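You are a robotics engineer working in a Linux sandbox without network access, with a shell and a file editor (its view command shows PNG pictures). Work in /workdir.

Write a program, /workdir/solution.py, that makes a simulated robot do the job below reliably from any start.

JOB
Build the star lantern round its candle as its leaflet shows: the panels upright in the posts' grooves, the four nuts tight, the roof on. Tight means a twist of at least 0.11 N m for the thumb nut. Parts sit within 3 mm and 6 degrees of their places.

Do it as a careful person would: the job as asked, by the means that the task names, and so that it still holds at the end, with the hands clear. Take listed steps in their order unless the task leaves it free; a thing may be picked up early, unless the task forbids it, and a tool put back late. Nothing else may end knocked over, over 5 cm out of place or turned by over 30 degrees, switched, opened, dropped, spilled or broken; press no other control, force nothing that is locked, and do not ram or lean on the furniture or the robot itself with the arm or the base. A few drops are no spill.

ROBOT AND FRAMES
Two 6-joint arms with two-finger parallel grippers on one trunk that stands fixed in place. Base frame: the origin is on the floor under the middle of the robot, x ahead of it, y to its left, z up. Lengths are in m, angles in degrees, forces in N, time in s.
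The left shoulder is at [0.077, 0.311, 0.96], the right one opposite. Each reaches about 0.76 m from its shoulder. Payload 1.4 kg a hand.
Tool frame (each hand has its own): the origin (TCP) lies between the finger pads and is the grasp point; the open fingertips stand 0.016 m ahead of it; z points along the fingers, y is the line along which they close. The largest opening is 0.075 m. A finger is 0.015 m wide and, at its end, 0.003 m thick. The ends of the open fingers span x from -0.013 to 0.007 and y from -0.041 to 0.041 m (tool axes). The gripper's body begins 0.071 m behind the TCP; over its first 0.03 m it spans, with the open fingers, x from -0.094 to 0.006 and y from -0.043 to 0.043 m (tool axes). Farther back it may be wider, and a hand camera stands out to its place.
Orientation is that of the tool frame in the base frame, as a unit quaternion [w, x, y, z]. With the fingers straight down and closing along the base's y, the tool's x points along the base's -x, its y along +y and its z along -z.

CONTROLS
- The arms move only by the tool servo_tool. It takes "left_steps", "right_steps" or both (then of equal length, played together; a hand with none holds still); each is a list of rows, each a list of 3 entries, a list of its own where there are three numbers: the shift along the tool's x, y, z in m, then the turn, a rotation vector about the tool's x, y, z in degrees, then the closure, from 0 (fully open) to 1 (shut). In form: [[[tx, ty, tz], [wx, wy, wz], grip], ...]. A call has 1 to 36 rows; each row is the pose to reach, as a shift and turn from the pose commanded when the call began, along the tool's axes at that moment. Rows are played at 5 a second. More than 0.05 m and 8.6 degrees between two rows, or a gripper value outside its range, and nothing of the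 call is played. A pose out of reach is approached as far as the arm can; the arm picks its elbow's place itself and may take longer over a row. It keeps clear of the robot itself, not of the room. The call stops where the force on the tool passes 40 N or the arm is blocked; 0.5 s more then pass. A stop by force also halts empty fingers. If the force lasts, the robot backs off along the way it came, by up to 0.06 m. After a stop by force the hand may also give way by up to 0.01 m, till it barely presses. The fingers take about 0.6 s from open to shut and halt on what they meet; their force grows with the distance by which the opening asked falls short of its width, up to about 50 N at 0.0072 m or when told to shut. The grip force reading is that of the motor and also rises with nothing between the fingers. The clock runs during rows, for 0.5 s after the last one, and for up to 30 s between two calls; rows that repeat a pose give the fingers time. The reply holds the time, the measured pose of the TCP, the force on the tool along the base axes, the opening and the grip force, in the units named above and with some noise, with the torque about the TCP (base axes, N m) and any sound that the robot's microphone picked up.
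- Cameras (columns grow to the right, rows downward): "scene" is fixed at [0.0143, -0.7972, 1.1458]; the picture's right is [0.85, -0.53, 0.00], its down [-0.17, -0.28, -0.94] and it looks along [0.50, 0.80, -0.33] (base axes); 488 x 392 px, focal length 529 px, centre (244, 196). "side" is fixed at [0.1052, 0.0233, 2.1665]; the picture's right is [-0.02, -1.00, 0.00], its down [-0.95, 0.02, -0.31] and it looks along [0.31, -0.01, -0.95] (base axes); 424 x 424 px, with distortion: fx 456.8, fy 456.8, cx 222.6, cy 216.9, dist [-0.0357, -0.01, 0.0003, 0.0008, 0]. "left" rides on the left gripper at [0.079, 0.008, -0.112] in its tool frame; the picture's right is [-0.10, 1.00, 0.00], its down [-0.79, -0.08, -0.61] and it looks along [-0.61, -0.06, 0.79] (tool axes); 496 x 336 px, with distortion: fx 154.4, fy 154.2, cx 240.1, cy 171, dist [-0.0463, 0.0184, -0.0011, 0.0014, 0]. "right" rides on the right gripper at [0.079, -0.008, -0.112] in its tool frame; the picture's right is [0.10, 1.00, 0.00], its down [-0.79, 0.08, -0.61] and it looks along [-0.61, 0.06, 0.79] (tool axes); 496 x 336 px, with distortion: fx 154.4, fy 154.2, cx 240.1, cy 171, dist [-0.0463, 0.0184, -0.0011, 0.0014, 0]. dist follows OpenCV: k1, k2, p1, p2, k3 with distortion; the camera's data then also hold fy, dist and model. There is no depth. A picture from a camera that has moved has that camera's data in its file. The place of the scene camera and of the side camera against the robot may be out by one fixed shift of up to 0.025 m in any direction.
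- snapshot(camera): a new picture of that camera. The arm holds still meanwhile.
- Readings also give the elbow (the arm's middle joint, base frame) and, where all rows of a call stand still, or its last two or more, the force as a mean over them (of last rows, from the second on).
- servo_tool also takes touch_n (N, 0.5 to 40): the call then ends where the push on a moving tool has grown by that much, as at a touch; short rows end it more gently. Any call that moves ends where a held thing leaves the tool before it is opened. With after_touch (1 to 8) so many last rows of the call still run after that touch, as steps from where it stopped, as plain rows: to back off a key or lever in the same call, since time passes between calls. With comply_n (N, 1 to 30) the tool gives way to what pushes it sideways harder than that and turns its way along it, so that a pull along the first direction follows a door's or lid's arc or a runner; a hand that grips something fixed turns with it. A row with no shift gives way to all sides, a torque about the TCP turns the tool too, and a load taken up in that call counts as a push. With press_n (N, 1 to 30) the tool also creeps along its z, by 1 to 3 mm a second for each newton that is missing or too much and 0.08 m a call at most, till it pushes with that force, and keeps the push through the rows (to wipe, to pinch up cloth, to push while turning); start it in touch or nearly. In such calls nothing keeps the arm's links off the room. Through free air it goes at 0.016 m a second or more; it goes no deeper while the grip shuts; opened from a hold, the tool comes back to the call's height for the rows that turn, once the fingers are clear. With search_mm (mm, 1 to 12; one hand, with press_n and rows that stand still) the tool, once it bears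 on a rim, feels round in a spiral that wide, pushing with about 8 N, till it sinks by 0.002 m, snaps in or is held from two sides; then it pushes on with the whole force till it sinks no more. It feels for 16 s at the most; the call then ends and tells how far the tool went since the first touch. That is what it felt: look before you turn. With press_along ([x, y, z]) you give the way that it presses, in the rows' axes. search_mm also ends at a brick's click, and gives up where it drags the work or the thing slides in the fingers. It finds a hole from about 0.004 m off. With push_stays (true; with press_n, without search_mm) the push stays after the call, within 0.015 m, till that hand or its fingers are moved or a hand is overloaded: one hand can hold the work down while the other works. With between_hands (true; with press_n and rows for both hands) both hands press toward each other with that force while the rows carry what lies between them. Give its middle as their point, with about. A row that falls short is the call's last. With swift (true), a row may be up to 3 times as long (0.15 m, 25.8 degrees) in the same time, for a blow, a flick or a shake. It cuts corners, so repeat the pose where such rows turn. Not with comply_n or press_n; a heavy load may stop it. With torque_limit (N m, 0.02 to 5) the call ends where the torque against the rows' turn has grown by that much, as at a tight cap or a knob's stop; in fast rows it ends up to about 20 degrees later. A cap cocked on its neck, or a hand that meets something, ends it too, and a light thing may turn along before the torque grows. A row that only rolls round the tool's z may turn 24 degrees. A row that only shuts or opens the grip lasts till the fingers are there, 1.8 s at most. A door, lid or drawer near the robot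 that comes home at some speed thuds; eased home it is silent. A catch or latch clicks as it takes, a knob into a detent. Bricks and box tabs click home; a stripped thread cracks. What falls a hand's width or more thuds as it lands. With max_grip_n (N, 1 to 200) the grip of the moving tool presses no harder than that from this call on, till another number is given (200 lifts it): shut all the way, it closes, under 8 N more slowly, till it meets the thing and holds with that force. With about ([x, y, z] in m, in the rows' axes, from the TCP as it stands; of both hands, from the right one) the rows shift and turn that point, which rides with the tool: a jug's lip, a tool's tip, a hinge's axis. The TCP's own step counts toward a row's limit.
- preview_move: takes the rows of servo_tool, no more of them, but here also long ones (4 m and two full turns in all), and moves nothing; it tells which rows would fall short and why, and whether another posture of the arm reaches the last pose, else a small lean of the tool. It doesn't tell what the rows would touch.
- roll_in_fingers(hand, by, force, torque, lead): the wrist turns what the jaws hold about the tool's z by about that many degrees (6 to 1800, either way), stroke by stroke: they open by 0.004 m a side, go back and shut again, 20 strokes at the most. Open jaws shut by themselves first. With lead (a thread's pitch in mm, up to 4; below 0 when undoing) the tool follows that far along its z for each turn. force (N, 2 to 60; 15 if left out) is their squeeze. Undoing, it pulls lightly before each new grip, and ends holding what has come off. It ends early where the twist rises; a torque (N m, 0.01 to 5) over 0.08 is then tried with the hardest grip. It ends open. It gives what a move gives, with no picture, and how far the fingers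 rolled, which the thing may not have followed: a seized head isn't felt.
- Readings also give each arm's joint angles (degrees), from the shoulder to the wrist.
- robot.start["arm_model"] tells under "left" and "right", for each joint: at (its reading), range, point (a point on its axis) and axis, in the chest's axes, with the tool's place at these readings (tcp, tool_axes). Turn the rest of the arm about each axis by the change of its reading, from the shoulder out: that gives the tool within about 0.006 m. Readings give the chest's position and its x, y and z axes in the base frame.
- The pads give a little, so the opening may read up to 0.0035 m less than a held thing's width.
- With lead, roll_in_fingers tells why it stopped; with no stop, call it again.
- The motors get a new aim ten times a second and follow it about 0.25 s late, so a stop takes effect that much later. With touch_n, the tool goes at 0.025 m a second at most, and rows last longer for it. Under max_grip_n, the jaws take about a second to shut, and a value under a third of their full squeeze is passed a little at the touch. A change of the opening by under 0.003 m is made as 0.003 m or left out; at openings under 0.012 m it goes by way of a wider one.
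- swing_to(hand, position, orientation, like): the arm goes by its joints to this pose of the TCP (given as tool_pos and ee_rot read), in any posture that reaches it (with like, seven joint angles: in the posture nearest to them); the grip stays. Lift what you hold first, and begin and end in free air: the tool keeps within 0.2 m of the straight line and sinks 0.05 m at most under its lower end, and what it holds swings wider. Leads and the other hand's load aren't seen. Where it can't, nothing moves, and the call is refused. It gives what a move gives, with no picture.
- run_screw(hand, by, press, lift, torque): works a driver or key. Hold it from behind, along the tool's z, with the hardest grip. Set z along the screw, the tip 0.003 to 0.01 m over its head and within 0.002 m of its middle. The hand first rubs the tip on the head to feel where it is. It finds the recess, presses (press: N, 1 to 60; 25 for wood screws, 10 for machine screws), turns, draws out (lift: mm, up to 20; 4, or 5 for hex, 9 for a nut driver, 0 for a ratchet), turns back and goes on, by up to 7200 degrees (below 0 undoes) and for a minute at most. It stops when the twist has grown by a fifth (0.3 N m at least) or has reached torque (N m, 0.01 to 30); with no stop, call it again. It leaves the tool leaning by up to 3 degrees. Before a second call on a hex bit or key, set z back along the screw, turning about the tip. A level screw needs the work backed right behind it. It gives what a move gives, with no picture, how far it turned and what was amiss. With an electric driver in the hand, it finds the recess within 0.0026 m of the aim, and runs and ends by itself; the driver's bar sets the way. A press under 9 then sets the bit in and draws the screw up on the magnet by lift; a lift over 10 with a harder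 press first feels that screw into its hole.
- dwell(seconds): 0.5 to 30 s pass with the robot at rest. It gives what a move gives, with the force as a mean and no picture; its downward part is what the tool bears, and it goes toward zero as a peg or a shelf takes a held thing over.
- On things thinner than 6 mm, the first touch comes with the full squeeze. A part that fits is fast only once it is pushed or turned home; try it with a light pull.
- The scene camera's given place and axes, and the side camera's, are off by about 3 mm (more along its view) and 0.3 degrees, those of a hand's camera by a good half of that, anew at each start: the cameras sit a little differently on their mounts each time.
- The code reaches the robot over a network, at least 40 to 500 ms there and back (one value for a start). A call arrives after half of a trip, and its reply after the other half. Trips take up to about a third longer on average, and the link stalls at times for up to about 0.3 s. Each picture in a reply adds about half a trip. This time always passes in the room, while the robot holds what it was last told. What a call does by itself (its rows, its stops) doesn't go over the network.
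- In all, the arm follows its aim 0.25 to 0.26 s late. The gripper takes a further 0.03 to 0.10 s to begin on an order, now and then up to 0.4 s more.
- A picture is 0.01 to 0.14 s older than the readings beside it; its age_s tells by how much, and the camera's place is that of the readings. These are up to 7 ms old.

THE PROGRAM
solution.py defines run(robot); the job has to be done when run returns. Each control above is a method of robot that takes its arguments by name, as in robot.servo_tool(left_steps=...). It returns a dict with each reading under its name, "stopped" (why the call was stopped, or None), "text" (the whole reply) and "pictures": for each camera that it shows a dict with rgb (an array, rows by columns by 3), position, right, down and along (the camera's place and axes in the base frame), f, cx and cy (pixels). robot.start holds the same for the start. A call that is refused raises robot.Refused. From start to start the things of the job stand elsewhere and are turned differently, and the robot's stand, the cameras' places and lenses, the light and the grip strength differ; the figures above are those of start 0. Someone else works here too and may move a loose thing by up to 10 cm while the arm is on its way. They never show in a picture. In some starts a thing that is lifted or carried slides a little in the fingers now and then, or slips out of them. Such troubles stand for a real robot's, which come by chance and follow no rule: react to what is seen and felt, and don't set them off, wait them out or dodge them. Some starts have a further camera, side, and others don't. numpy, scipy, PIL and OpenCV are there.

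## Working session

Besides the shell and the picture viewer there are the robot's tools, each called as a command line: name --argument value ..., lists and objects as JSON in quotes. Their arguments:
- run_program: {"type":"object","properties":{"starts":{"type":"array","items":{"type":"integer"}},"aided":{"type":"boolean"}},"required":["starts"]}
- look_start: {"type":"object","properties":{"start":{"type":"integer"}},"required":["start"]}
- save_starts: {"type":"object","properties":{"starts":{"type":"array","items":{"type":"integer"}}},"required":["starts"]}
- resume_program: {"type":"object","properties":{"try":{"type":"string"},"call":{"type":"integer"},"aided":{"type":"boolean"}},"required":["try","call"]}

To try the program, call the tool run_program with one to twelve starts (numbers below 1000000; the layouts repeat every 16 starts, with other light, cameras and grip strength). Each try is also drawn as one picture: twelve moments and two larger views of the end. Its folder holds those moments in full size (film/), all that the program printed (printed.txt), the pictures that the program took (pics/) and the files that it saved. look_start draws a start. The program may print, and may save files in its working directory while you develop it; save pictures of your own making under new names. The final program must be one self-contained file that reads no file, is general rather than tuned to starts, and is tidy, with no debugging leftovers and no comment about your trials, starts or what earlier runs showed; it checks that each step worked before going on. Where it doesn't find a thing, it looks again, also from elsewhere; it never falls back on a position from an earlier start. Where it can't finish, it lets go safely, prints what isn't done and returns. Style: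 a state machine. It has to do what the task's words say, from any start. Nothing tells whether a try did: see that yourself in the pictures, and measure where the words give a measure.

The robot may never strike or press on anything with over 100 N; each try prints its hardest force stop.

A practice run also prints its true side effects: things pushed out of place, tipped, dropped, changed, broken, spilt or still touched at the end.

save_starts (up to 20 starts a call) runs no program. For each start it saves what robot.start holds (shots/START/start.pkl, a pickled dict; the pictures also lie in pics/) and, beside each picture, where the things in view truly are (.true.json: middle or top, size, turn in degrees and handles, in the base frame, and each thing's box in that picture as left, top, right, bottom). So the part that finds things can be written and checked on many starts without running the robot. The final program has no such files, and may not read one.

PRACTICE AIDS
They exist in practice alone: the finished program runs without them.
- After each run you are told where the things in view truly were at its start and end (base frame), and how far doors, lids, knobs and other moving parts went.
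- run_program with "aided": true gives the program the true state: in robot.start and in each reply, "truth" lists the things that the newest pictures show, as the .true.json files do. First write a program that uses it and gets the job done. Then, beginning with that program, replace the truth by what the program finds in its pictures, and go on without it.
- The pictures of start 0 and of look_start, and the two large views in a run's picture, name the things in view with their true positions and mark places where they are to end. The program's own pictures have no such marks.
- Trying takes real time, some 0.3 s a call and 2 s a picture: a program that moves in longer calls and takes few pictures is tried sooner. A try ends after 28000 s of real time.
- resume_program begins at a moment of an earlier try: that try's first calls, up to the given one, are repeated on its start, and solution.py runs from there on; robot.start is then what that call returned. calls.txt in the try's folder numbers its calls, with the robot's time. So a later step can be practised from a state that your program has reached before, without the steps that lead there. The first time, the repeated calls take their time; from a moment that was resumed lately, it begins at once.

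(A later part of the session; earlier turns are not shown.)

```bash
cd /workdir && cat src/e_*.py src/f_*.py src/g_*.py
```

```text
# ---------------------------------------------------------------- the filter

MAT_DOUBT = spread(15, 2, 5, 0.001)


class Thing:
    """A part, or the mat. Its pose is kept in the frame of what carries it: the mat, a hand or the base."""

    def __init__(self, kind, first):
        self.kind, self.shape = kind, SHAPES[kind]
        self.states = slice(first, first + 6)
        self.local = self.carrier = self.seat = self.last_seen = None
        self.done, self.searches, self.plans, self.shunned = False, 0, 0, []

    @property
    def known(self):
        return self.local is not None and (not isinstance(self.carrier, Thing) or self.carrier.known)

    @property
    def held(self):
        return isinstance(self.carrier, Arm)

    def rides(self, owner):
        """Whether it is owner, or moves with it."""
        return owner in (self, self.carrier) or (isinstance(self.carrier, Thing) and self.carrier.rides(owner))

    @property
    def middle(self):
        return apply(self.T, self.shape.centre)

    def parent(self):
        if self.carrier is None:
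            return np.eye(4)
        return self.carrier.tool() if self.held else self.carrier.T

    @property
    def T(self):
        return self.parent() @ self.local


class World:
    """A Kalman filter over both arms' errors and the poses of all things."""

    KIT = ["mat", "base", "cup", "candle", "frame", "roof"] + ["post", "panel", "nut"] * 4

    def __init__(self, start):
        n = len(ERROR_SPREAD)
        self.arms = [Arm(name, start, i * n) for i, name in enumerate(HANDS)]
        self.things = [Thing(kind, 2 * n + 6 * i) for i, kind in enumerate(self.KIT)]
        self.mat, self.base = self.things[:2]
        self.veils = []
        self.P = np.diag(np.r_[ERROR_SPREAD, ERROR_SPREAD, np.zeros(6 * len(self.KIT))] ** 2)

    def parts(self, kind=None):
        return [thing for thing in self.things[1:] if thing.known and kind in (None, thing.kind)]

    def other(self, arm):
        return self.arms[arm is self.arms[0]]

    def forget(self, states, deviations):
        self.P[states, :] = self.P[:, states] = 0
        self.P[states, states] = np.diag(np.square(deviations))

    def put(self, thing, T, deviations):
        thing.carrier = None if thing is self.mat else self.mat
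        thing.local = inv(thing.parent()) @ T
        self.forget(thing.states, deviations)

    def lose(self, thing):
        """From now on the thing's place is unknown."""
        if thing.known:
            thing.last_seen, thing.searches = inv(self.mat.T) @ thing.T, 0
        thing.local = thing.carrier = thing.seat = None
        thing.done = False
        self.forget(thing.states, np.zeros(6))

    def loosen(self, thing, deviations, about=None):
        """Adds doubt about a thing's pose; its turns are about a point in its carrier's frame."""
        M = twists(pose(np.zeros(3) if about is None else about - thing.local[:3, 3])) * deviations
        self.P[thing.states, thing.states] += M @ M.T

    def moved(self, arm, kept=np.zeros(6)):
        """A motion keeps these shares of the play in the joints, and adds a new, unknown one."""
        states = slice(arm.states.start + PLAY.start, arm.states.stop)
        arm.errors[PLAY] *= kept
        self.P[states, :] *= kept[:, None]
        self.P[:, states] *= kept
        self.P[states, states] += np.diag((1 - kept ** 2) * PLAY_SPREAD ** 2)

    def slopes(self, owner, camera=False):
        """The twist of a thing, a tool or its camera for a change of each state."""
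        J = np.zeros((6, len(self.P)))
        if isinstance(owner, Arm):
            J[:, owner.states] = owner.slopes(camera)
        elif owner is not None:
            J += self.slopes(owner.carrier)
            J[:, owner.states] = twists(owner.T) @ spun(owner.parent()[:3, :3])
        return J

    def hand_over(self, thing, carrier):
        """From now on the thing moves with carrier."""
        T, J = thing.T, self.slopes(thing)
        thing.carrier = carrier
        thing.local = inv(thing.parent()) @ T
        F = np.eye(len(self.P))
        F[thing.states] = np.linalg.solve(twists(T) @ spun(thing.parent()[:3, :3]), J - self.slopes(carrier))
        self.P = F @ self.P @ F.T

    def shift_states(self, d):
        for arm in self.arms:
            arm.errors = arm.errors + d[arm.states]
        for thing in self.things:
            if thing.local is not None:
                thing.local = nudged(thing.local, d[thing.states])

    def screens(self, but=None):
        """The shapes on the table that may hide a thing."""
        screens = [(thing.shape, thing.T, 0.2 * MM) for thing in self.parts() if thing is not but]
        return screens + [(STANDS, self.mat.T, 0.0), (self.mat.shape, self.mat.T, -2 * MM), (PLATFORM, np.eye(4), 0.01)]

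    def ground(self, points):
        """The height of what lies under points in the mat's frame: table, mat, rack, rails, base or frame."""
        x, y = points[..., 0] / MM, points[..., 1] / MM
        on_mat = (np.abs(x) < MAT_HALF[0]) & (np.abs(y) < MAT_HALF[1])
        on_rack = (np.abs(x - 42) < 85) & (np.abs(y - 300) < 47)
        on_rails = (np.abs(x - 70) < 70) & (np.abs(np.abs(y + 290) - 30) < 4)
        heights = np.select([on_rack, on_rails, on_mat], [17 * MM, 9 * MM, 0], TABLE_Z - MAT_Z)
        for kind, top in (("base", PLATE), ("frame", FRAME_HEIGHT)):
            for T in [inv(self.mat.T) @ thing.T for thing in self.parts(kind) if not thing.held]:
                heights[(np.abs(apply(inv(T), points)[..., :2]) < 60 * MM).all(-1)] = T[2, 3] + top * MM
        return heights

    def dropped(self, kind, R, middle):
        """The pose, in the mat's frame, of a part turned by R and let down with its middle over a point."""
        shape = SHAPES[kind]
        T = pose(np.r_[middle[:2], 0] - R @ shape.centre, R)
        points = apply(T, shape.wire)
        heights = self.ground(points)
        if kind == "panel" and R[2, 2] > 0.9:
            heights = np.minimum(heights, 4 * MM)
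        return shifted(T, UP * (heights - points[:, 2]).max())

    def stance(self):
        return [(arm.q, arm.opening) for arm in self.arms]

    def stand(self, stance):
        for arm, (q, opening) in zip(self.arms, stance):
            arm.q, arm.opening = q, opening

    def view(self, picture, arm):
        """A hand camera's picture, with how both arms stand in it."""
        view = View(picture, arm, self.stance())
        self.place_view(view)
        return view

    def fit_mounts(self, views):
        """The cameras' places as read on their tools; a mean, since the tools' readings are rounded."""
        for k, arm in enumerate(self.arms):
            mounts = [inv(link_frames(arm.shoulder, view.stance[k][0])[-1]) @ view.reading
                      for view in views if view.arm is arm]
            arm.mount = nudged(arm.mount, np.mean([offset(arm.mount, mount) for mount in mounts], axis=0))

    def calibrate(self, views, reach):
        """Goes through earlier views with all the first doubt: all at once, then one by one, as the play differs."""
        now = self.stance()
        for batches, widest in (([views], reach), ([[view] for view in views], 4)):
            learned = np.zeros(len(self.P))
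            self.forget(self.mat.states, MAT_DOUBT)
            for arm in self.arms:
                self.forget(arm.states, ERROR_SPREAD)
                learned[arm.states] = (arm.errors - USUAL_ERRORS) * (len(batches) == 1)
            for batch in batches:
                self.observe(batch, widest, learned)
                for arm in self.arms:
                    self.moved(arm)
        self.stand(now)

    def place_view(self, view):
        self.stand(view.stance)
        arm = view.arm
        arm.q = joint_angles(arm.shoulder, view.reading @ inv(arm.mount))
        view.T = arm.tool() @ arm.eye()
        view.screens = [(arm.bodies()[0][0], arm.tool(), 1.5 * MM)]
        view.screens += [(shape, T, 3 * MM) for shape, T in self.other(arm).bodies()]

    def blur(self, view, thing, J):
        """How far off the thing's corners may appear, in pixels."""
        points = apply(thing.T, corners(thing.shape.low, thing.shape.high))
        C = J @ self.P @ J.T
        moves = [np.c_[np.eye(3), -skew(point)] for point in points]
        return view.focal[0] * np.mean([np.sqrt(np.trace(M @ C @ M.T) / 2) / max(norm(point - view.eye), 0.05)
                                        for M, point in zip(moves, points)])

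    def observe(self, views, widest=40, learned=0):
        """Updates the filter by the things' edges in hand cameras' pictures, from coarse to fine.

        The states may have been drawn to the same pictures before, by so much as learned.
        """
        total, slopes, reaches = np.zeros(len(self.P)) + learned, {}, {}
        for view in views:
            self.place_view(view)
            eye = self.slopes(view.arm, camera=True)
            for thing in [self.mat] + self.parts():
                slopes[view, thing] = self.slopes(thing) - eye
                reaches[view, thing] = np.clip(2.5 * self.blur(view, thing, slopes[view, thing]), 3, widest)
        while reaches:
            found = [(Outline(view, thing.shape, thing.T, view.screens + self.screens(thing), reach),
                      slopes[view, thing], reach) for (view, thing), reach in reaches.items()]
            step = np.zeros(len(total))
            for ease in (2.5, 1.5, 1.0):
                information, pull = np.zeros(self.P.shape), np.zeros(len(total))
                for outline, J, reach in found:
                    if len(outline):
                        A, b = outline.evidence(J @ step, ease * (0.25 + 0.2 * reach))
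                        information, pull = information + J.T @ A @ J, pull + J.T @ b
                P = np.linalg.solve(np.eye(len(total)) + self.P @ information, self.P)
                step = P @ (pull + information @ total) - total
            total += step
            self.shift_states(step)
            for view in views:
                self.place_view(view)
            if max(reaches.values()) <= 1.5:
                self.P = (P + P.T) / 2
                break
            reaches = {key: max(reach * 0.65, 1.5) for key, reach in reaches.items()}

    def follow(self, thing, views, deviations):
        """Goes after a thing that may have shifted on its carrier. Returns the shares of its rim and its tone."""
        screens = self.screens(thing)
        T = refine(views, thing.shape, thing.T, screens, deviations, (14, 9, 6, 3.5, 2, 1.5), thing.parent()[:3, :3])
        here, there = (merit(views, thing.shape, each, screens) for each in (thing.T, T))
        if there[0] < here[0] + 0.15 * abs(here[0]) + 4:
            return here[1:]
        middle = apply(thing.local, thing.shape.centre)
        thing.local = inv(thing.parent()) @ T
        self.loosen(thing, deviations / 2, middle)
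        self.observe(views, 3)
        return there[1:]


# ---------------------------------------------------------------- finding things

CELL = 4 * MM


def grid(low, high):
    return np.stack(np.meshgrid(*(np.arange(a, b, CELL) for a, b in zip(low, high)), [0.0], indexing="ij"), -1)[:, :, 0]


def tone_map(views, masks, points, tone):
    """The chance of a tone at a grid of points, as a mean over the views that see each; and their weight."""
    total, weights = 0, 1e-3
    for view, mask in zip(views, masks):
        uv, good = view.project(points)
        weight = good * pixels(mask, uv) * np.minimum(0.25 / np.linalg.norm(points - view.eye, axis=2), 1) ** 2
        total, weights = total + weight * view.chance(tone, uv), weights + weight
    return (total / weights).astype(np.float32), weights


def find_mat(views):
    """A first, rough pose of the mat: the place where a rectangle of its size covers the most teal."""
    low, high, best = (-0.1, -0.9), (1.1, 0.9), (0, None)
    masks = [view.open_part(view.screens, MAT_Z) * (1 - view.chances[GREY] / np.float32(255)) for view in views]
    for yaw in np.arange(-20, 21, 2.5) * DEG:
        T = pose((0, 0, MAT_Z), rot_z(yaw))
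        teal, weights = tone_map(views, masks, apply(T, grid(low, high)), TEAL)
        vote = ((teal - 0.3) * (weights > 0.01)).astype(np.float32)
        score = cv2.boxFilter(vote, -1, tuple(int(2 * half * MM / CELL) | 1 for half in MAT_HALF[::-1]))
        cell = np.unravel_index(score.argmax(), score.shape)
        if score.max() > max(best[0], 0.1):
            best = score.max(), T @ pose([*(low + CELL * np.array(cell)), 0])
    return best[1]


def rest_table():
    """Per kind the ways it can rest: its turn, the period of its yaw, and the yaw steps worth trying."""
    up, side, over = np.eye(3), rot_x(np.pi / 2), rot_x(np.pi)
    table = {"base": [(up, 90, 9)], "frame": [(up, 90, 9)],
             "panel": [(up, 180, 18), (side, 360, 24)],
             "roof": [(up, 90, 6), (rot_x(124.7 * DEG), 360, 18)],
             "post": [(up, 360, 24), (side, 360, 24), (side @ rot_z(np.pi / 2), 360, 24),
                      (side @ rot_z(np.pi), 360, 24)],
             "candle": [(up, 0, 1), (side, 360, 18)],
             "cup": [(up, 0, 1), (over, 0, 1), (side, 360, 12)],
             "nut": [(up, 0, 1), (side, 360, 12), (over, 0, 1)]}
    return {kind: [(R, [rot_z(period * DEG * k / steps) @ R for k in range(steps)]) for R, period, steps in rests]
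            for kind, rests in table.items()}


RESTS = rest_table()
MAIN_TONE = {"base": BROWN, "frame": BROWN, "panel": BLUE, "roof": RED, "post": WOOD, "candle": WAX,
             "cup": BRASS, "nut": BRASS}
STANDING = {"panel": [(np.array(slot) * MM, rot_z(np.pi / 2)) for slot in RACK_SLOTS],
            "frame": [(np.array(FRAME_STAND) * MM, np.eye(3))]}
FLAT, LOOSE, ANYHOW = spread(3, 8, 0.05, 0.05), spread(3, 8, 0.3, 4), spread(3, 8, 3, 8)


def probes(shape, tone, R):
    """Points within and just beside a shape that is turned by R, from the ground under its middle."""
    skin = shape.skin[shape.skin[:, 6] == tone, :3]
    inside = (skin[::len(skin) // 40] - shape.centre) @ R.T * 0.85
    ring = inside + 9 * MM * np.c_[np.resize(circle(1, n=7), (len(inside), 2)), np.zeros(len(inside))]
    ring = np.vstack([ring, inside + (unit(inside * [1, 1, 0]) * 0.15 * shape.radius + 0.8 * (ring - inside))])
    ring = ring[~shape.blocks(shape.centre + 10 * R[2], ring @ R + shape.centre - 0.1 * R[2], 3 * MM)]
    foot = UP * ((shape.tips - shape.centre) @ R[2]).min()
    return inside - foot, ring - foot


class Finder:
    """Looks for parts in a set of views. All its poses are in the mat's frame."""

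    def __init__(self, world, views):
        self.world, self.views, self.mat = world, views, world.mat.T

    def nearest(self, point, count):
        point = apply(self.mat, point)
        seeing = [view for view in self.views if view.project(point)[1]
                  and in_sight(view.eye, point[None], view.screens)[0]]
        return sorted(seeing, key=lambda view: norm(view.eye - point))[:count]

    def guesses(self, kind, low, high):
        """Places where a part's tone fills its shape and no more, best first, with the turns that may fit."""
        for place, R in STANDING.get(kind, ()):
            if (low < place).all() and (place < high).all():
                yield place, [R]
        shape, tone = SHAPES[kind], MAIN_TONE[kind]
        levels = np.arange(-4, 2 * shape.radius / MM, 7) * MM
        masks = [self.mask(view, tone) for view in self.views]
        floor = grid(low, high)
        if kind not in ("base", "frame"):
            floor[..., 2] = self.world.ground(floor)
        pad, (nx, ny) = int(shape.radius / CELL) + 5, floor.shape[:2]
        volume = np.array([np.pad(tone_map(self.views, masks, apply(self.mat, floor + UP * level), tone)[0], pad)
                           for level in levels])
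        turns, scores = [], []
        for rest, yaws in RESTS[kind]:
            inside, beside = probes(shape, tone, rest)
            for R in yaws:
                means = []
                for points in (inside, beside):
                    cells = np.round((points @ (R @ rest.T).T)[:, :2] / CELL).astype(int) + pad
                    layers = np.abs(points[:, 2:] - levels).argmin(1)
                    means.append(sum(volume[k, i:i + nx, j:j + ny] for (i, j), k in zip(cells, layers)) / len(points))
                turns.append(R)
                scores.append(cv2.dilate(means[0] - 0.7 * means[1], None))
        best = cv2.GaussianBlur(np.max(scores, axis=0), (0, 0), 1)
        for _ in range(6):
            i, j = np.unravel_index(best.argmax(), best.shape)
            if best[i, j] < 0.2:
                return
            here = np.array([score[i, j] for score in scores])
            yield low + CELL * np.array([i, j]), [R for R, score in zip(turns, here) if score > 0.85 * here.max() - 0.04]
            cv2.circle(best, (int(j), int(i)), max(int(0.4 * shape.radius / CELL), 4), 0, -1)

    def mask(self, view, tone):
        """Where a view may show something new. Wood can be told only against the mat."""
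        known = [(thing.shape, thing.T, 1.5 * MM) for thing in self.world.parts()
                 if tone == BROWN or MAIN_TONE[thing.kind] != BROWN]
        mask = view.open_part(view.screens + known, self.mat[2, 3])
        if tone == WOOD:
            mask *= 1 - view.open_part([(SHAPES["mat"], self.mat, -2 * MM)], self.mat[2, 3] - 0.01)
        return mask

    def refine(self, shape, T, deviations, views, reaches):
        return inv(self.mat) @ refine(views, shape, self.mat @ T, self.world.screens(), deviations, reaches)

    def merit(self, shape, T, views):
        """The merits of a pose; one that is not upright has to show more."""
        total, *shares = merit(views, shape, self.mat @ T, self.world.screens())
        return total - (0.08 * abs(total) + 2) * (int(T[2, 2] < 0.99) + int(T[2, 2] < -0.5)), *shares

    def settle(self, kind, middle, turns):
        """The best pose of a part near a point: its merits, the pose, and how free it is to shift and lean."""
        shape, dropped = SHAPES[kind], self.world.dropped
        views = self.nearest(np.r_[middle, 0.01 + self.world.ground(np.r_[middle, 0][None])], 6)
        flat, tried, found = LOOSE if kind == "panel" else FLAT, [], []
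        for R in turns:
            T = self.refine(shape, dropped(kind, R, middle), FLAT, views[:3], (8, 3.5))
            T = dropped(kind, T[:3, :3], apply(T, shape.centre))
            tried.append((self.merit(shape, T, views[:3])[0], T))
        for _, T in sorted(tried, key=lambda entry: -entry[0])[:4]:
            T = self.refine(shape, T, flat, views, (3, 2, 1.5))
            found.append((self.merit(shape, T, views), T, flat))
        (best, rim, _), T, _ = max(found, key=lambda entry: entry[0][0])
        middle, ring = apply(T, shape.centre), np.c_[circle(1), np.zeros(16)]
        under = self.world.ground(middle + 1.2 * shape.radius * ring)
        starts = [T] if rim < 0.45 else []
        if np.ptp(under) > 0 and kind != "base" and (rim < 0.45 or kind not in ("panel", "frame")):
            slope = unit(np.cross(UP, (under.mean() - under) @ ring))
            starts = [T] + [dropped(kind, rot_exp(slope * lean * DEG) @ R, middle)
                            for lean in (14, 30) for R in (T[:3, :3], rot_z(yaw_of(T)))]
        for start in starts:
            T = self.refine(shape, start, ANYHOW, views, (5, 3, 2, 1.5, 1.5))
            total, *shares = self.merit(shape, T, views)
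            found.append(((total - 0.06 * abs(best) - 2, *shares), T, ANYHOW))
        return max(found, key=lambda entry: entry[0][0])

    def find(self, things, low, high, needed):
        """Puts missing things of one kind where the views show them, within a window on the table."""
        world, kind, shape, things = self.world, things[0].kind, things[0].shape, list(things)
        for middle, turns in self.guesses(kind, np.array(low), np.array(high)):
            if any(norm(apply(inv(self.mat), other.middle)[:2] - middle) < 0.013 for other in world.parts()):
                continue
            (_, edges, tones), T, doubt = self.settle(kind, middle, turns)
            free = all(gap_between(shape, self.mat @ T, other.shape, other.T, 0) > -3 * MM for other in world.parts())
            if edges > 0.15 and edges + tones > needed and free:
                world.put(things.pop(0), self.mat @ T, doubt / 2)
            if not things:
                return


# ---------------------------------------------------------------- free space

class Trouble(Exception):
    """A step that did not go as planned."""


class Space:
    """What one arm has to keep clear of, as the world stands."""

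    def __init__(self, world, arm, skip=(), alone=False, more=()):
        self.arm, mat = arm, world.mat.T
        self.load = [(thing.shape, inv(arm.tool()) @ thing.T) for thing in world.parts() if thing.rides(arm)]
        self.solids = [(thing.shape, thing.T, 0) for thing in world.parts()
                       if not thing.rides(arm) and thing not in skip]
        self.solids += [(shape, mat, 0) for shape in (world.mat.shape, STANDS, TABLE_TOP, *world.veils)]
        self.solids += [(*body, 0) for body in more]
        self.solids += [(ROOM, mat, 0.012), (PLATFORM, np.eye(4), 0.02)]
        if not alone:
            self.solids += [(shape, T, 0.02) for shape, T in world.other(arm).bodies()]
        self.backs = np.array([inv(T) for _, T, _ in self.solids])
        self.boxes = np.array([[shape.low - grow, shape.high + grow] for shape, _, grow in self.solids])

    def gaps(self, bodies, enough):
        """The clearances, where less than enough, between posed shapes and the solids."""
        found = []
        for body, B in bodies:
            centres = self.backs[:, :3] @ B @ np.r_[body.centre, 1]
            apart = np.linalg.norm(centres - np.clip(centres, self.boxes[:, 0], self.boxes[:, 1]), axis=1)
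            for k in np.nonzero(apart < body.radius + enough)[0]:
                shape, T, grow = self.solids[k]
                found.append(gap_between(shape, T, body, B, enough + grow) - grow)
        return np.array(found + [enough])

    def gap(self, q, enough):
        """The clearance of the arm, with what it holds, at the readings q."""
        bodies = self.arm.bodies(q)
        return self.gaps(bodies + [(shape, bodies[0][1] @ T) for shape, T in self.load], enough).min()

    def branches(self, root, tree):
        """Ways on from a posture: straight up or back, by the shoulder, up to parking height, then by chance."""
        T, rng = self.arm.tool(root[0][0]), np.random.default_rng(0)
        moves = self.arm.solve(np.array([shifted(T, d) for d in (0.04 * UP, -0.05 * T[:3, 2], 0.09 * UP)]))
        lifts = [np.clip(root[0][0] + high * np.array([0, -1, 0, 0.4, 0, 0]) * DEG, *LIMITS.T) for high in (7, 14, 24)]
        for q in sorted((q for q in [*moves, *lifts] if not np.isnan(q[0])), key=lambda q: swept(q, root[0][0])):
            yield root, q
        for way, gap in tree[::-1]:
            yield (way, gap), np.r_[way[-1][0], PARKED[1:4], way[-1][4:]]
        for _ in range(60):
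            way, gap = tree[rng.integers(len(tree))]
            yield (way, gap), self.arm.solve(shifted(self.arm.tool(way[-1]), rng.normal((-0.015, 0, 0.025), 0.035)))

    def free(self, a, b, first, last):
        """Whether the way from a to b keeps a clearance that starts at first and ends at last."""
        length = swept(a, b)
        u = np.linspace(0, 1, int(length / 0.012) + 2)
        grown = 0.15 * np.maximum(length * u - 0.02, 0)
        needs = np.minimum(np.minimum(first + grown, last + grown[::-1]), MARGIN)
        return all(self.gap(a + u[k] * (b - a), MARGIN) >= needs[k] for k in np.argsort(np.arange(len(u)) * 0.618 % 1))

    def route(self, start, end):
        """The corners of a free way between two postures, or None. Ways grow from both ends till they meet."""
        trees = [[([q], self.gap(q, MARGIN) - 1.5 * MM)] for q in (start, end)]
        (_, first), (_, last) = trees[0][0], trees[1][0]
        if last < -4 * MM:
            return None
        if self.free(start, end, first, last):
            return [end]
        for growths in zip(*(self.branches(tree[0], tree) for tree in trees)):
            for side, ((way, before), q) in enumerate(growths):
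                gap = -1 if np.isnan(q[0]) else self.gap(q, MARGIN) - 1.5 * MM
                if gap < min(before, 0.01) or not self.free(way[-1], q, before, gap):
                    continue
                trees[side].append((way + [q], gap))
                for other, there in trees[1 - side][:7] + trees[1 - side][7:][-4:]:
                    if self.free(q, other[-1], gap, there):
                        return (way + [q] + other[::-1])[::1 - 2 * side][1:]
        return None


MARGIN = 0.018
PARKED = np.array([0, -10, 95, 70, 0, 0]) * DEG


def swept(a, b):
    """About how far the hand's parts go between two postures."""
    return norm((b - a) * [0.45, 0.45, 0.4, 0.28, 0.2, 0.11])


def strain(q):
    """A cost for postures near a joint's limit, or far from plain."""
    room = np.minimum(q - LIMITS[:, 0], LIMITS[:, 1] - q) / DEG
    return (np.maximum(1 - room / [10, 10, 22, 10, 25, 12], 0) ** 2).sum(-1) * 3 + (q[..., 4] / 0.8) ** 2


def viewpoints(world, arm, points, before=(), busy=(), distance=0.17):
    """Postures that show the points from near by, and from another side than before; best first.

    The posed shapes in busy are where the other arm is going to be.
    """
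    middle, space = np.mean(points, axis=0), Space(world, arm)
    heading = np.arctan2(*(middle - arm.shoulder[:3, 3])[1::-1])
    turns = np.array([rot_z(heading) @ rot_y(np.pi - tilt * DEG) @ rot_x(side * DEG) @ rot_z(roll * DEG)
                      for tilt in (0, 18, 36, 54, 72) for side in (-25, 0, 25) for roll in (-90, -45, 0, 45, 90)])
    sights = unit([(-0.3, 0, 1), (-0.55, -0.6, 1), (-0.55, 0.6, 1), (-0.2, -0.35, 1), (-0.2, 0.35, 1),
                   (0.1, -0.7, 1), (0.1, 0.7, 1), (0.15, 0, 1)])
    ranges = distance * np.array([1, 1.15, 1.35, 1.6, 1.9, 2.3])
    R, sight, far = (np.array(column) for column in zip(*itertools.product(turns, sights, ranges)))
    rays, poses = np.einsum("nij,nj->ni", R, sight), np.tile(np.eye(4), (len(R), 1, 1))
    poses[:, :3, :3], poses[:, :3, 3] = R, middle - rays * far[:, None] - R @ arm.eye()[:3, 3]
    qs, poses = np.vstack([arm.solve(poses), arm.q]), np.vstack([poses, [arm.tool()]])
    eyes = poses @ arm.eye()
    seen = np.einsum("npi,nij->npj", points - eyes[:, None, :3, 3], eyes[:, :3, :3])
    framed = (np.abs(seen[..., :2]) < seen[..., 2:] * [1.4, 0.98]).all((1, 2))
    rays = middle - eyes[:, :3, 3]
    costs = 3 * np.linalg.norm(rays, axis=1) / distance + 3 * (unit(rays)[:, 2] + 0.65) ** 2
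    costs += strain(qs) + 0.35 * np.linalg.norm(qs - arm.q, axis=1) + np.where(framed, 0, np.nan)
    costs[-1] -= 0.7
    for eye in before:
        costs += 4 * (unit(rays) @ unit(middle - eye)) ** 4
    order = np.argsort(costs)[:np.isfinite(costs).sum()]
    hand = np.vstack([arm.bodies()[0][0].tips[::7], CAMERA.tips[::3]])
    hands = np.einsum("nij,pj->npi", poses[order, :3, :3], hand) + poses[order, None, :3, 3]
    free = np.ones(len(order), bool)
    for shape, T, grow in space.solids + [(*body, 0.013) for body in busy]:
        local = apply(inv(T), hands)
        near = free[:, None] & ((local > shape.low - grow - 0.022) & (local < shape.high + grow + 0.022)).all(2)
        near[near] = shape.distance(local[near]) < grow + 0.022
        free &= ~near.any(1)
    screens = [(shape, T, grow) for shape, T, grow in world.screens()
               if shape.distance(apply(inv(T), points)).min() > 2 * MM + grow]
    screens += [(shape, T, 3 * MM) for shape, T in (busy[:4] or world.other(arm).bodies())]
    for k in order[free][:500]:
        bodies = arm.bodies(qs[k])
        if (in_sight(eyes[k, :3, 3], points, screens + [(*bodies[0], 2 * MM)]).mean() > 0.6
                and space.gap(qs[k], 0.025) > 0.02
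                and all(gap_between(*body, *other, 0.035) >= 0.035 for body in bodies for other in busy)):
            yield qs[k]
```

```bash
cd /workdir && cat src/h_*.py src/i_*.py
```

```text
# ---------------------------------------------------------------- grasps and places

def hold(point, turns, width, ahead, cost=0, slants=(0,), tilts=range(-180, 180, 6)):
    """Ways to pinch a point of a part, in mm and degrees.

    The closing line turns about the part's axis, the fingers tilt about that line and may meet
    the part at a slant. The point lies so far ahead of the TCP.
    """
    rows = []
    for turn, tilt, slant in itertools.product(turns, tilts, slants):
        held = pose(np.array(point) * MM, rot_z(turn * DEG) @ rot_y((180 - tilt) * DEG))
        back = pose((MM, 0, -ahead * MM))
        rows.append((held @ pose(R=rot_x(slant * DEG)) @ back, held @ back, width * MM,
                     cost + min((tilt / 30) ** 2, 3) + (slant / 5) ** 2, ahead * MM))
    return rows


class Grasps:
    """All ways to hold one kind of part: the tool's poses in the part's frame, the widths and the costs."""

    def __init__(self, *holds):
        self.taken, self.held, self.width, self.cost, self.ahead = map(np.array, zip(*sum(holds, [])))


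ROUND, SQUARE = range(0, 360, 10), range(0, 360, 90)
GRASPS = {
    "base": Grasps(*(hold((x, y, 99), range(0, 360, 20), 4, 3, tilts=range(-60, 61, 10)) for x, y in rect(ROD, ROD))),
    "cup": Grasps(hold((0, 0, 13), ROUND, 39.6, 11), hold((0, 0, 8), ROUND, 39.6, 11, 1)),
    "candle": Grasps(hold((0, 0, 32), ROUND, 34, 7), hold((0, 0, 22), ROUND, 34, 7, 1)),
    "post": Grasps(hold((0, 0, 73), SQUARE, 19.8, 5), hold((0, 0, 73), SQUARE, 19.8, 10, 1),
                   hold((0, 0, 73), SQUARE, 19.8, 13, 2)),
    "panel": Grasps(hold((0, 0, 72), (0, 180), 4, 8, slants=range(-6, 7, 3)), hold((0, 0, 73), (90, 270), 72, 12, 3),
                    hold((0, 0, 70), (90, 270), 72, 19, 8, tilts=(-54, -45, -36, 36, 45, 54))),
    "frame": Grasps(*(hold(rot_z(turn * DEG) @ [x, 42.15, 4], (turn, turn + 180), 35.7, 8, abs(x) / 8)
                      for turn in SQUARE for x in (-10, 0, 10))),
    "nut": Grasps(hold((0, 0, 7), ROUND, 16.6, 11), hold((0, 0, 8), ROUND, 16.6, 13, 1),
                  hold((0, 0, 10), ROUND, 16.6, 13.5, 3), hold((0, 0, 10), ROUND, 16.6, 13.5, slants=(-20, 20), tilts=(0,))),
    "roof": Grasps(hold((0, 0, 38), ROUND, 16, 11))}

# Per kind: its foot over the base's foot when seated, how far it slides in, and the height it comes down from.
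FRAME_FLOOR = SOCKET_FLOOR + POST_HEIGHT
SEATING = {kind: np.array(heights) * MM for kind, heights in {
    "cup": (RECESS_FLOOR, PLATE - RECESS_FLOOR, 108), "candle": (RECESS_FLOOR + CUP_FLOOR, 16 - CUP_FLOOR, 106),
    "post": (SOCKET_FLOOR, ROD_TOP - SOCKET_FLOOR, 110), "panel": (PLATE, FRAME_FLOOR - PLATE, 108),
    "frame": (FRAME_FLOOR, ROD_TOP - FRAME_FLOOR, 27), "nut": (ROD_TOP - 2, 2, 12),
    "roof": (FRAME_FLOOR + FRAME_HEIGHT - 7, 7, 30)}.items()}
# How far a part that could not be stood up all the way may lean when let go, and still settle on its foot.
LEANS = {"cup": 35, "candle": 15, "nut": 25, "roof": 25}
BACK, SPARES = 0.045, (6 * MM, 3.5 * MM)


class Goal:
    """A pose for a part: on the mat, or in one of the base's numbered seats."""

    def __init__(self, carrier, local, cost=0.0, seat=None):
        self.carrier, self.local, self.cost, self.seat = carrier, local, cost, seat

    @property
    def T(self):
        return self.carrier.T @ self.local


class Grooves(Goal):
    """A panel's seat, which lies as the two posts stand."""

    def __init__(self, base, one, other, turn):
        super().__init__(base, pose(-UP * (FRAME_FLOOR - PLATE) * MM, rot_z(turn * DEG)), seat=one.seat)
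        self.one, self.other = one, other

    @property
    def T(self):
        a, b = apply(self.one.T, np.array([7, 0, POST_HEIGHT]) * MM), apply(self.other.T, np.array([0, 7, POST_HEIGHT]) * MM)
        across = unit(np.cross(UP, b - a))
        return pose((a + b) / 2, np.c_[np.cross(across, UP), across, UP]) @ self.local


def seats(world, kind):
    """The free seats for a kind, each with every turn that fits."""
    taken = [thing.seat for thing in world.parts(kind)]
    at, count, turns = {"post": ((-ROD, -ROD), 4, [0]), "nut": ((-ROD, -ROD), 4, ROUND),
                        "panel": ((0, -ROD), 4, (0, 180)), "frame": ((0, 0), 1, SQUARE),
                        "roof": ((0, 0), 1, SQUARE)}.get(kind, ((0, 0), 1, range(0, 360, 5)))
    foot = np.r_[np.array(at) * MM, SEATING[kind][0]]
    if kind in ("candle", "roof"):
        under = [thing for thing in world.parts("cup" if kind == "candle" else "frame") if thing.seat == 0]
        return [Goal(thing, pose(foot - UP * SEATING[thing.kind][0], rot_z(turn * DEG)), seat=0)
                for thing in under for turn in turns]
    if kind == "panel":
        posts = {post.seat: post for post in world.parts("post")}
        return [Grooves(world.base, posts[k], posts[(k + 1) % 4], turn) for k in range(4) if k not in taken for turn in turns]
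    return [Goal(world.base, pose(R=rot_z(k * np.pi / 2)) @ pose(foot, rot_z(turn * DEG)), seat=k)
            for k in range(count) if k not in taken for turn in turns]


def spot_grid(step):
    x, y = np.meshgrid(*(np.arange(-half, half + 1, step) * MM for half in MAT_HALF))
    return np.c_[x.ravel(), y.ravel(), np.zeros(x.size)]


def spans(world, spots):
    """How far points on the mat are from the left and from the right arm's upright axis."""
    return [np.linalg.norm((apply(world.mat.T, spots) - arm.shoulder[:3, 3])[:, :2], axis=1) for arm in world.arms]


def outline_on_mat(world, thing):
    return apply(inv(world.mat.T) @ thing.T, thing.shape.wire[::3])[:, :2]


def work_spot(world):
    """A better place for the base, if there is one, and the small parts that lie in the way there."""
    others = [(thing, outline_on_mat(world, thing)) for thing in world.parts() if not thing.rides(world.base)]

    def rate(spots, R):
        left, right = spans(world, spots)
        cost = ((left - 0.375) / np.where(left > 0.375, 0.028, 0.05)) ** 2 + (np.maximum(right - 0.47, 0) / 0.045) ** 2
        rods = np.c_[rect(ROD, ROD), np.zeros(4)] * MM @ R.T
        farthest = np.max([np.min(spans(world, spots + rod), axis=0) for rod in rods], axis=0)
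        cost += (np.maximum(farthest - 0.443, 0) / 0.006) ** 2
        cost[(np.abs(spots[:, :2]) + 0.06 * np.abs(R[0]).sum() > np.array(MAT_HALF) * MM + 3 * MM).any(1)] = np.inf
        fair, blocked = np.nonzero(cost < 20)[0], []
        cost[cost >= 20] = np.inf
        for thing, points in others + [(None, STANDS.wire[::3, :2])]:
            gap = np.ones(len(spots))
            gap[fair] = np.abs((points - spots[fair, None, :2]) @ R[:2, :2]).max(2).min(1) - 0.06
            if thing and thing.kind in ("cup", "candle", "nut", "roof"):
                cost += np.where(gap < 0.025, 2, np.maximum(1 - gap / 0.05, 0) * 2)
                blocked.append((thing, gap < 0.025))
            else:
                cost += np.where(gap < 0.015, 100, np.maximum(1 - gap / 0.07, 0) ** 2 * 8)
        k = cost.argmin()
        return Goal(world.mat, pose(spots[k], R), cost[k]), [thing for thing, near in blocked if near[k]]

    here = rate(world.base.local[None, :3, 3], world.base.local[:3, :3])[0]
    best = min((rate(spot_grid(6), rot_z(yaw * DEG)) for yaw in range(-45, 45, 15)), key=lambda entry: entry[0].cost)
    return best if best[0].cost + 2.5 < here.cost else (None, [])


def rests(world, thing, rest, site):
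    """Free places on the mat, near the left arm, to put a part down at. The base is to stand at site.

    A part that lies is easiest to stand up when it lies across the arm's way.
    """
    spots, shape = spot_grid(15), thing.shape
    size = np.linalg.norm(((shape.tips - shape.centre) @ rest.T)[:, :2], axis=1).max()
    points = [outline_on_mat(world, other) for other in world.parts() if other is not thing]
    points = np.vstack(points + [STANDS.wire[:, :2], apply(site, SHAPES["base"].skin[:, :3])[:, :2]])
    room = np.linalg.norm(points - spots[:, None, :2], axis=2).min(1) - size
    cost = (np.maximum(spans(world, spots)[0] - 0.4, 0) / 0.05) ** 2 + np.maximum(1 - room / 0.06, 0) ** 2 * 6
    cost += 3 * np.linalg.norm(spots - apply(thing.local, shape.centre), axis=1)
    cost[(room < 0.018) | (np.abs(spots[:, :2]) + size + 6 * MM > np.array(MAT_HALF) * MM).any(1)] = np.inf
    goals = []
    while len(goals) < 14 * 24 and np.isfinite(cost.min()):
        k = cost.argmin()
        T = world.dropped(thing.kind, rest, spots[k])
        outward = unit(spots[k] - apply(inv(world.mat.T), world.arms[0].shoulder[:3, 3]) * [1, 1, 0])
        for turn in range(0, 360, 15):
            local = pose(spots[k], rot_z(turn * DEG)) @ shifted(T, -spots[k])
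            goals.append(Goal(world.mat, local, cost[k] + 8 * (local[:3, 2] @ outward) ** 2))
        cost[np.linalg.norm(spots - spots[k], axis=1) < 0.04] = np.inf
    return goals


class Move:
    """A plan to take a part and put it at a goal.

    The part is lifted by lift and comes down from rise. It slides into its seat from the height entry,
    and is let go at the height stop.
    """

    def __init__(self, world, arm, thing, k, goal):
        self.world, self.arm, self.thing, self.goal = world, arm, thing, goal
        grasps = GRASPS[thing.kind]
        self.taken, self.held, self.width = grasps.taken[k], grasps.held[k], grasps.width[k]
        self.pinch = np.array([-MM, 0, grasps.ahead[k]])
        self.source = Goal(world.mat, inv(world.mat.T) @ thing.T)
        self.racked = thing.kind == "panel" and thing.T[2, 2] > 0.9
        self.lift = 0.018 if self.racked else 0.012
        on_base = apply(inv(world.base.T) @ thing.T, thing.shape.tips)
        if thing is not world.base and (np.abs(on_base[:, :2]).max(1) < 0.062).any():
            self.lift = max(self.lift, (ROD_TOP + 8) * MM - on_base[:, 2].min())
        self.entry, self.rise = (0, 0.015) if goal.seat is None else SEATING[thing.kind][1:]
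        self.stop, self.opening, self.parting, self.retreat = 0.0, None, None, None
        self.begun, self.eyes, self.strokes, self.strokes_down = False, [arm], 0, 0

    def turn_back(self):
        """From now on the goal is the place that the part came from."""
        self.goal, self.parting, self.stop = self.source, self.opening, 0.0
        self.entry, self.rise = 13 * MM * self.racked, self.lift + 5 * MM
        self.retreat = -BACK * (self.goal.T @ self.held)[:3, 2]

    def opened(self, spare):
        return float(np.clip(self.width + 2 * spare, 0.014, 0.075))

    def crowding(self, space, poses, opening, load=False):
        """A cost for the nearness of things along the tool's way; infinite where it would touch."""
        cost = 0
        for q in self.arm.solve(np.array(poses)):
            if np.isnan(q[0]):
                return np.inf
            bodies = self.arm.bodies(q, opening)
            gaps = space.gaps([(self.thing.shape, bodies[0][1] @ inv(self.held))] if load else bodies, 0.007)
            if gaps.min() < (-1 if load else 0.9) * MM:
                return np.inf
            cost += (np.maximum(1 - gaps / 0.007, 0) ** 2).sum()
        return 3 * cost / len(poses)

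    def rate_taking(self, space, without):
        """Chooses the opening. The second space lacks the part itself."""
        T = self.thing.T @ self.taken
        way = [shifted(T, -T[:3, 2] * back) for back in np.linspace(0, BACK, 4)]
        cost, self.opening = min((self.crowding(space, way, self.opened(spare)) + k, self.opened(spare))
                                 for k, spare in enumerate(SPARES))
        return cost if np.isinf(cost) else cost + self.crowding(without, [shifted(T, UP * self.lift)], self.width)

    def rate_placing(self, without):
        """Chooses where and how to let go, and how to leave."""
        kind, seated = self.thing.kind, self.goal.seat is not None
        self.parting = self.opened(3 * MM)
        if kind == "panel" and seated and self.width > 0.05:
            fingertips = apply(self.held, corners((-5 * MM, 0, 0.016), (7 * MM, 0, 0.016)))
            self.stop = (ROD_TOP + 3 - PLATE) * MM - fingertips[:, 2].min()
        T = shifted(self.goal.T @ self.held, UP * self.stop)
        way = [shifted(T, UP * high) for high in np.linspace(0, self.rise - self.stop, int(self.rise / 0.016) + 2)]
        cost = self.crowding(without, way, self.width)
        if not seated and np.isfinite(cost):
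            cost += self.crowding(without, way[-1:], self.width, load=True)
        if np.isinf(cost):
            return cost
        placed = Space(self.world, self.arm, [self.thing], alone=True, more=[(self.thing.shape, self.goal.T)])
        far = 0.1 if kind in ("cup", "candle") and seated else 0.04
        ways = [-T[:3, 2] * far, UP * far]
        costs = [self.crowding(placed, [shifted(T, d * part) for part in np.linspace(0, 1, 6)], self.parting) for d in ways]
        self.retreat = ways[int(np.argmin(costs))]
        return cost + min(costs)


TURNING_STRAIN = 1.2


def turning_cost(arm, poses, least):
    """For each of the tool's poses, a cost for how little of a half turn about its axis is in reach."""
    turns = np.array([pose(R=rot_z(turn * DEG)) for turn in range(20, 201, 30)])
    reached = np.cumprod(strain(arm.solve(poses[..., None, :, :] @ turns)) < TURNING_STRAIN, -1).sum(-1)
    return np.where(reached < least, np.nan, len(turns) - reached)


def plan_move(world, thing, goals):
    """The cheapest Move by which either arm takes a part to one of the goals, or None."""
    grasps, options = GRASPS[thing.kind], []
    ends, extras = np.array([goal.T for goal in goals]), np.array([goal.cost for goal in goals])
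    sample = Move(world, None, thing, 0, goals[0])
    screwing = thing.kind == "nut" and goals[0].seat is not None

    def effort(arm, poses, high):
        raised, backed = poses.copy(), poses.copy()
        raised[..., 2, 3] += high
        backed[..., :3, 3] -= BACK * poses[..., :3, 2]
        cost = strain(arm.solve(np.array([poses, raised, backed]))).max(0)
        return np.where(poses[..., 2, 2] < -0.2, cost + 1.5 * (1 + poses[..., 2, 2]), np.nan)

    for arm in world.arms:
        first = grasps.cost + effort(arm, thing.T @ grasps.taken, sample.lift)
        if screwing:
            first[(grasps.taken[:, 2, 2] > -0.999) | (grasps.cost > 2)] = np.nan
        for R in thing.shunned:
            first += 3 * (np.einsum("nij,ij->n", thing.T[:3, :3] @ grasps.taken[:, :3, :3], R) > 2.85)
        for k in np.argsort(first)[:min(np.isfinite(first).sum(), 400)]:
            places = ends @ grasps.held[k]
            total = first[k] + effort(arm, places, sample.rise) + extras
            if screwing:
                total += turning_cost(arm, places, 5 if thing.plans < 4 else 2)
            options += [(total[j], arm, k, j) for j in np.nonzero(np.isfinite(total))[0]]
    spaces = {arm: (Space(world, arm, alone=True), Space(world, arm, [thing], alone=True)) for arm in world.arms}
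    least, best, takings, placings = np.inf, None, {}, {}
    for cost, arm, k, j in sorted(options, key=lambda option: option[0]):
        if cost + 1 > least or len(takings) + len(placings) > (300 if best else 2500):
            break
        if (arm, k) not in takings:
            move = Move(world, arm, thing, k, goals[j])
            takings[arm, k] = move.rate_taking(*spaces[arm]), move.opening
        if np.isinf(takings[arm, k][0]):
            continue
        place = arm, (ends[j] @ grasps.held[k] / MM).round().astype(int).tobytes(), grasps.width[k]
        if place not in placings:
            placings[place] = Move(world, arm, thing, k, goals[j]).rate_placing(spaces[arm][1])
        if cost + takings[arm, k][0] + placings[place] < least:
            least, best = cost + takings[arm, k][0] + placings[place], Move(world, arm, thing, k, goals[j])
            best.opening = takings[arm, k][1]
    if best:
        best.rate_placing(spaces[best.arm][1])
    return best


def plan_press(world, thing, point, depth):
    """An arm, and its tool's pose, whose shut fingers touch a point of a part and can push it down; or None."""
    options = []
    for arm, tilt, roll in itertools.product(world.arms, (0, 12, 24), range(-90, 91, 30)):
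        heading = np.arctan2(*(point - arm.shoulder[:3, 3])[1::-1])
        T = tool_pose(point, heading, tilt * DEG, roll * DEG) @ pose((-MM, 0, -0.016))
        qs = arm.solve(np.array([shifted(T, UP * high) for high in (-depth, 0, 0.03)]))
        if not np.isnan(qs).any():
            options.append((strain(qs).max() + tilt / 10, arm, T, qs))
    for _, arm, T, qs in sorted(options, key=lambda option: option[0]):
        space = Space(world, arm, [thing], alone=True)
        if all(space.gaps(arm.bodies(q, 0), 3 * MM).min() > 2 * MM for q in qs):
            return arm, T
    return None


# ---------------------------------------------------------------- moving and looking

# A fading shake of the joints frees them of their friction, so that they come to rest on their aim.
SHAKE = np.array([0.5, 0.6, -0.6, 0.5, 0.3, 0.45]) * DEG
FADE = np.r_[np.linspace(1.4, 0.3, 14), 0]
FULL, GENTLE, UPRIGHT, STILL = np.array([[1] * 6, [0.55, 0.8, 0.8, 0.8, 0.7, 0.8], [0, 0.8, 0.8, 0.8, 0, 0], [0] * 6])
LASTING = np.array([0, 1, 1, 1, 1, 1])


class Stopped(Trouble):
    """The robot ended a motion before its last row."""


class Rig:
    """The robot's controls, in terms of true poses. It keeps the world up to date."""

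    def __init__(self, robot, world):
        self.robot, self.world = robot, world

    def note(self, reply):
        for arm in self.world.arms:
            arm.read(reply)
        return reply

    def play(self, arm, qs, **options):
        """Commands the postures one by one, allowing for the droop under a load."""
        for first in range(0, len(qs), 36):
            aims = [link_frames(arm.shoulder, q + arm.droop)[-1] for q in qs[first:first + 36]]
            steps = [inv(arm.aim) @ T for T in aims]
            rows = [[D[:3, 3].tolist(), (rot_log(D[:3, :3]) / DEG).tolist(), arm.closure] for D in steps]
            reply = self.note(self.robot.servo_tool(**{arm.name + "_steps": rows}, **options))
            arm.aim = aims[-1]
            if reply["stopped"] or any("reach" in key for key in reply):
                arm.aim, arm.adrift = read_pose(reply, arm.name), True
                raise Stopped(reply["stopped"] or f"the {arm.name} arm fell short")
            if arm.width and not arm.holds:
                raise Trouble(f"the {arm.name} hand is empty")

    def steady(self, arm):
        """After a stop, the pose that the arm is told to keep is not known exactly. This sets it anew."""
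        if arm.adrift:
            x, y, z, w = Rotation.from_matrix(arm.aim[:3, :3]).as_quat()
            with contextlib.suppress(self.robot.Refused):
                reply = self.robot.swing_to(hand=arm.name, position=arm.aim[:3, 3].tolist(),
                                            orientation=[w, x, y, z], like=list(arm.joints))
                arm.adrift = bool(self.note(reply)["stopped"])

    @staticmethod
    def commanded(arm):
        return joint_angles(arm.shoulder, arm.aim) - arm.droop

    def aimed(self, arm):
        """The true pose that the tool is told to take."""
        return arm.tool(self.commanded(arm) + arm.errors[PLAY] * LASTING)

    @staticmethod
    def posture(arm, T):
        q = joint_angles(nudged(arm.shoulder, arm.errors[SHOULDER]), T, arm.errors[LINKS])
        if np.isnan(q).any():
            raise Trouble("out of reach")
        return q - arm.bends(q) - arm.errors[PLAY] * LASTING

    @staticmethod
    def glide(arm, a, b):
        """Postures from one to another that start and end softly."""
        poses = [link_frames(arm.shoulder, q)[-1] for q in np.linspace(a, b, 9)]
        steps = np.array([offset(A, B) for A, B in zip(poses, poses[1:])])
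        longest = max(np.linalg.norm(steps[:, :3], axis=1).max() / 0.045, np.linalg.norm(steps[:, 3:], axis=1).max() / 0.14)
        u = np.linspace(0, 1, int(12 * longest * (1.3 if arm.width else 1)) + 3)[1:, None]
        return list(a + u * u * (3 - 2 * u) * (b - a))

    def travel(self, arm, q):
        """Takes a free way to a posture, and tells whether there was one."""
        self.steady(arm)
        if swept(q, self.commanded(arm)) < MM:
            return True
        way = Space(self.world, arm).route(arm.q, q)
        if way is not None:
            self.world.moved(arm)
            self.play(arm, [row for a, b in zip([self.commanded(arm)] + way, way) for row in self.glide(arm, a, b) + [b]])
        return way is not None

    def line(self, arm, T, shake=STILL, step=5 * MM, fade=True, **options):
        """Goes straight to a pose, shaking the joints by the given shares on the way and at its end."""
        now = self.aimed(arm)
        d = offset(now, T)
        count = int(max(norm(d[:3]), 0.1 * norm(d[3:])) / step) + 1
        qs = [self.posture(arm, nudged(now, d * k / count)) for k in range(1, count + 1)]
        sizes = np.r_[np.ones(max(count - 4, 0)), FADE] if fade and shake.any() else np.r_[np.ones(count), 0]
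        qs += qs[-1:] * (len(sizes) - count)
        self.world.moved(arm, np.exp(-swept(qs[-1], arm.q) / 0.15) * np.r_[0.95 * (shake is UPRIGHT), [0.97] * 5])
        self.play(arm, qs + np.outer(sizes * (-1) ** np.arange(len(sizes)), shake * SHAKE), **options)

    def stir(self, arm, T, radius, rows=26):
        """Comes down to a pose in small circles and twists, so that a part finds its way into an opening."""
        now, k = self.aimed(arm), np.arange(1, rows + 1)[:, None]
        size = np.minimum(np.minimum(k / 3, (rows - k) / 6), 1)
        circles = size * radius * np.c_[np.cos(k * 0.9), np.sin(k * 0.9), np.zeros((rows, 3)), 22 * np.sin(k * 0.62)]
        way = np.minimum(k / (rows - 6), 1) * offset(now, T)
        qs = [self.posture(arm, nudged(now, d)) for d in way + circles]
        self.world.moved(arm, 0.97 * LASTING)
        self.play(arm, qs + 0.8 * size * (-1) ** k * GENTLE * SHAKE)

    def turn(self, arm, path, start, end, step, **options):
        """Follows a path of poses, given by an angle, with a soft start and end."""
        u = np.linspace(0, 1, int(1.5 * abs(end - start) / step) + 3)[1:]
        qs = [self.posture(arm, path(angle)) for angle in start + u * u * (3 - 2 * u) * (end - start)]
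        sizes = np.r_[np.ones(len(qs) - 1), 0.7, 0.45, 0.25, 0]
        self.world.moved(arm)
        self.play(arm, qs + qs[-1:] * 3 + np.outer(sizes * (-1) ** np.arange(len(sizes)), GENTLE * SHAKE),
                  swift=True, **options)

    def weigh(self, arm, trust):
        """Takes a share of what the joints fall short after a shake in free air as their droop."""
        droop = arm.droop + trust * (self.commanded(arm) - arm.q) * [0, 1, 1, 1, 1, 0]
        arm.droop = np.clip(droop, -1.3 * DEG, 1.3 * DEG)

    def fingers(self, arm, opening):
        arm.closure, arm.width = 1 - opening / 0.075, 0.0
        self.play(arm, [self.commanded(arm)])

    def grip(self, arm, force):
        arm.closure, arm.width = 1.0, 0.0
        self.play(arm, [self.commanded(arm)] * 2, max_grip_n=force)
        arm.width = max(arm.opening, 0.1 * MM)

    def snap(self, arm):
        return self.world.view(self.robot.snapshot(camera=arm.name)["pictures"][arm.name], arm)

    def look(self, *arms):
        views = [self.snap(arm) for arm in arms]
        self.world.observe(views)
        return views
```

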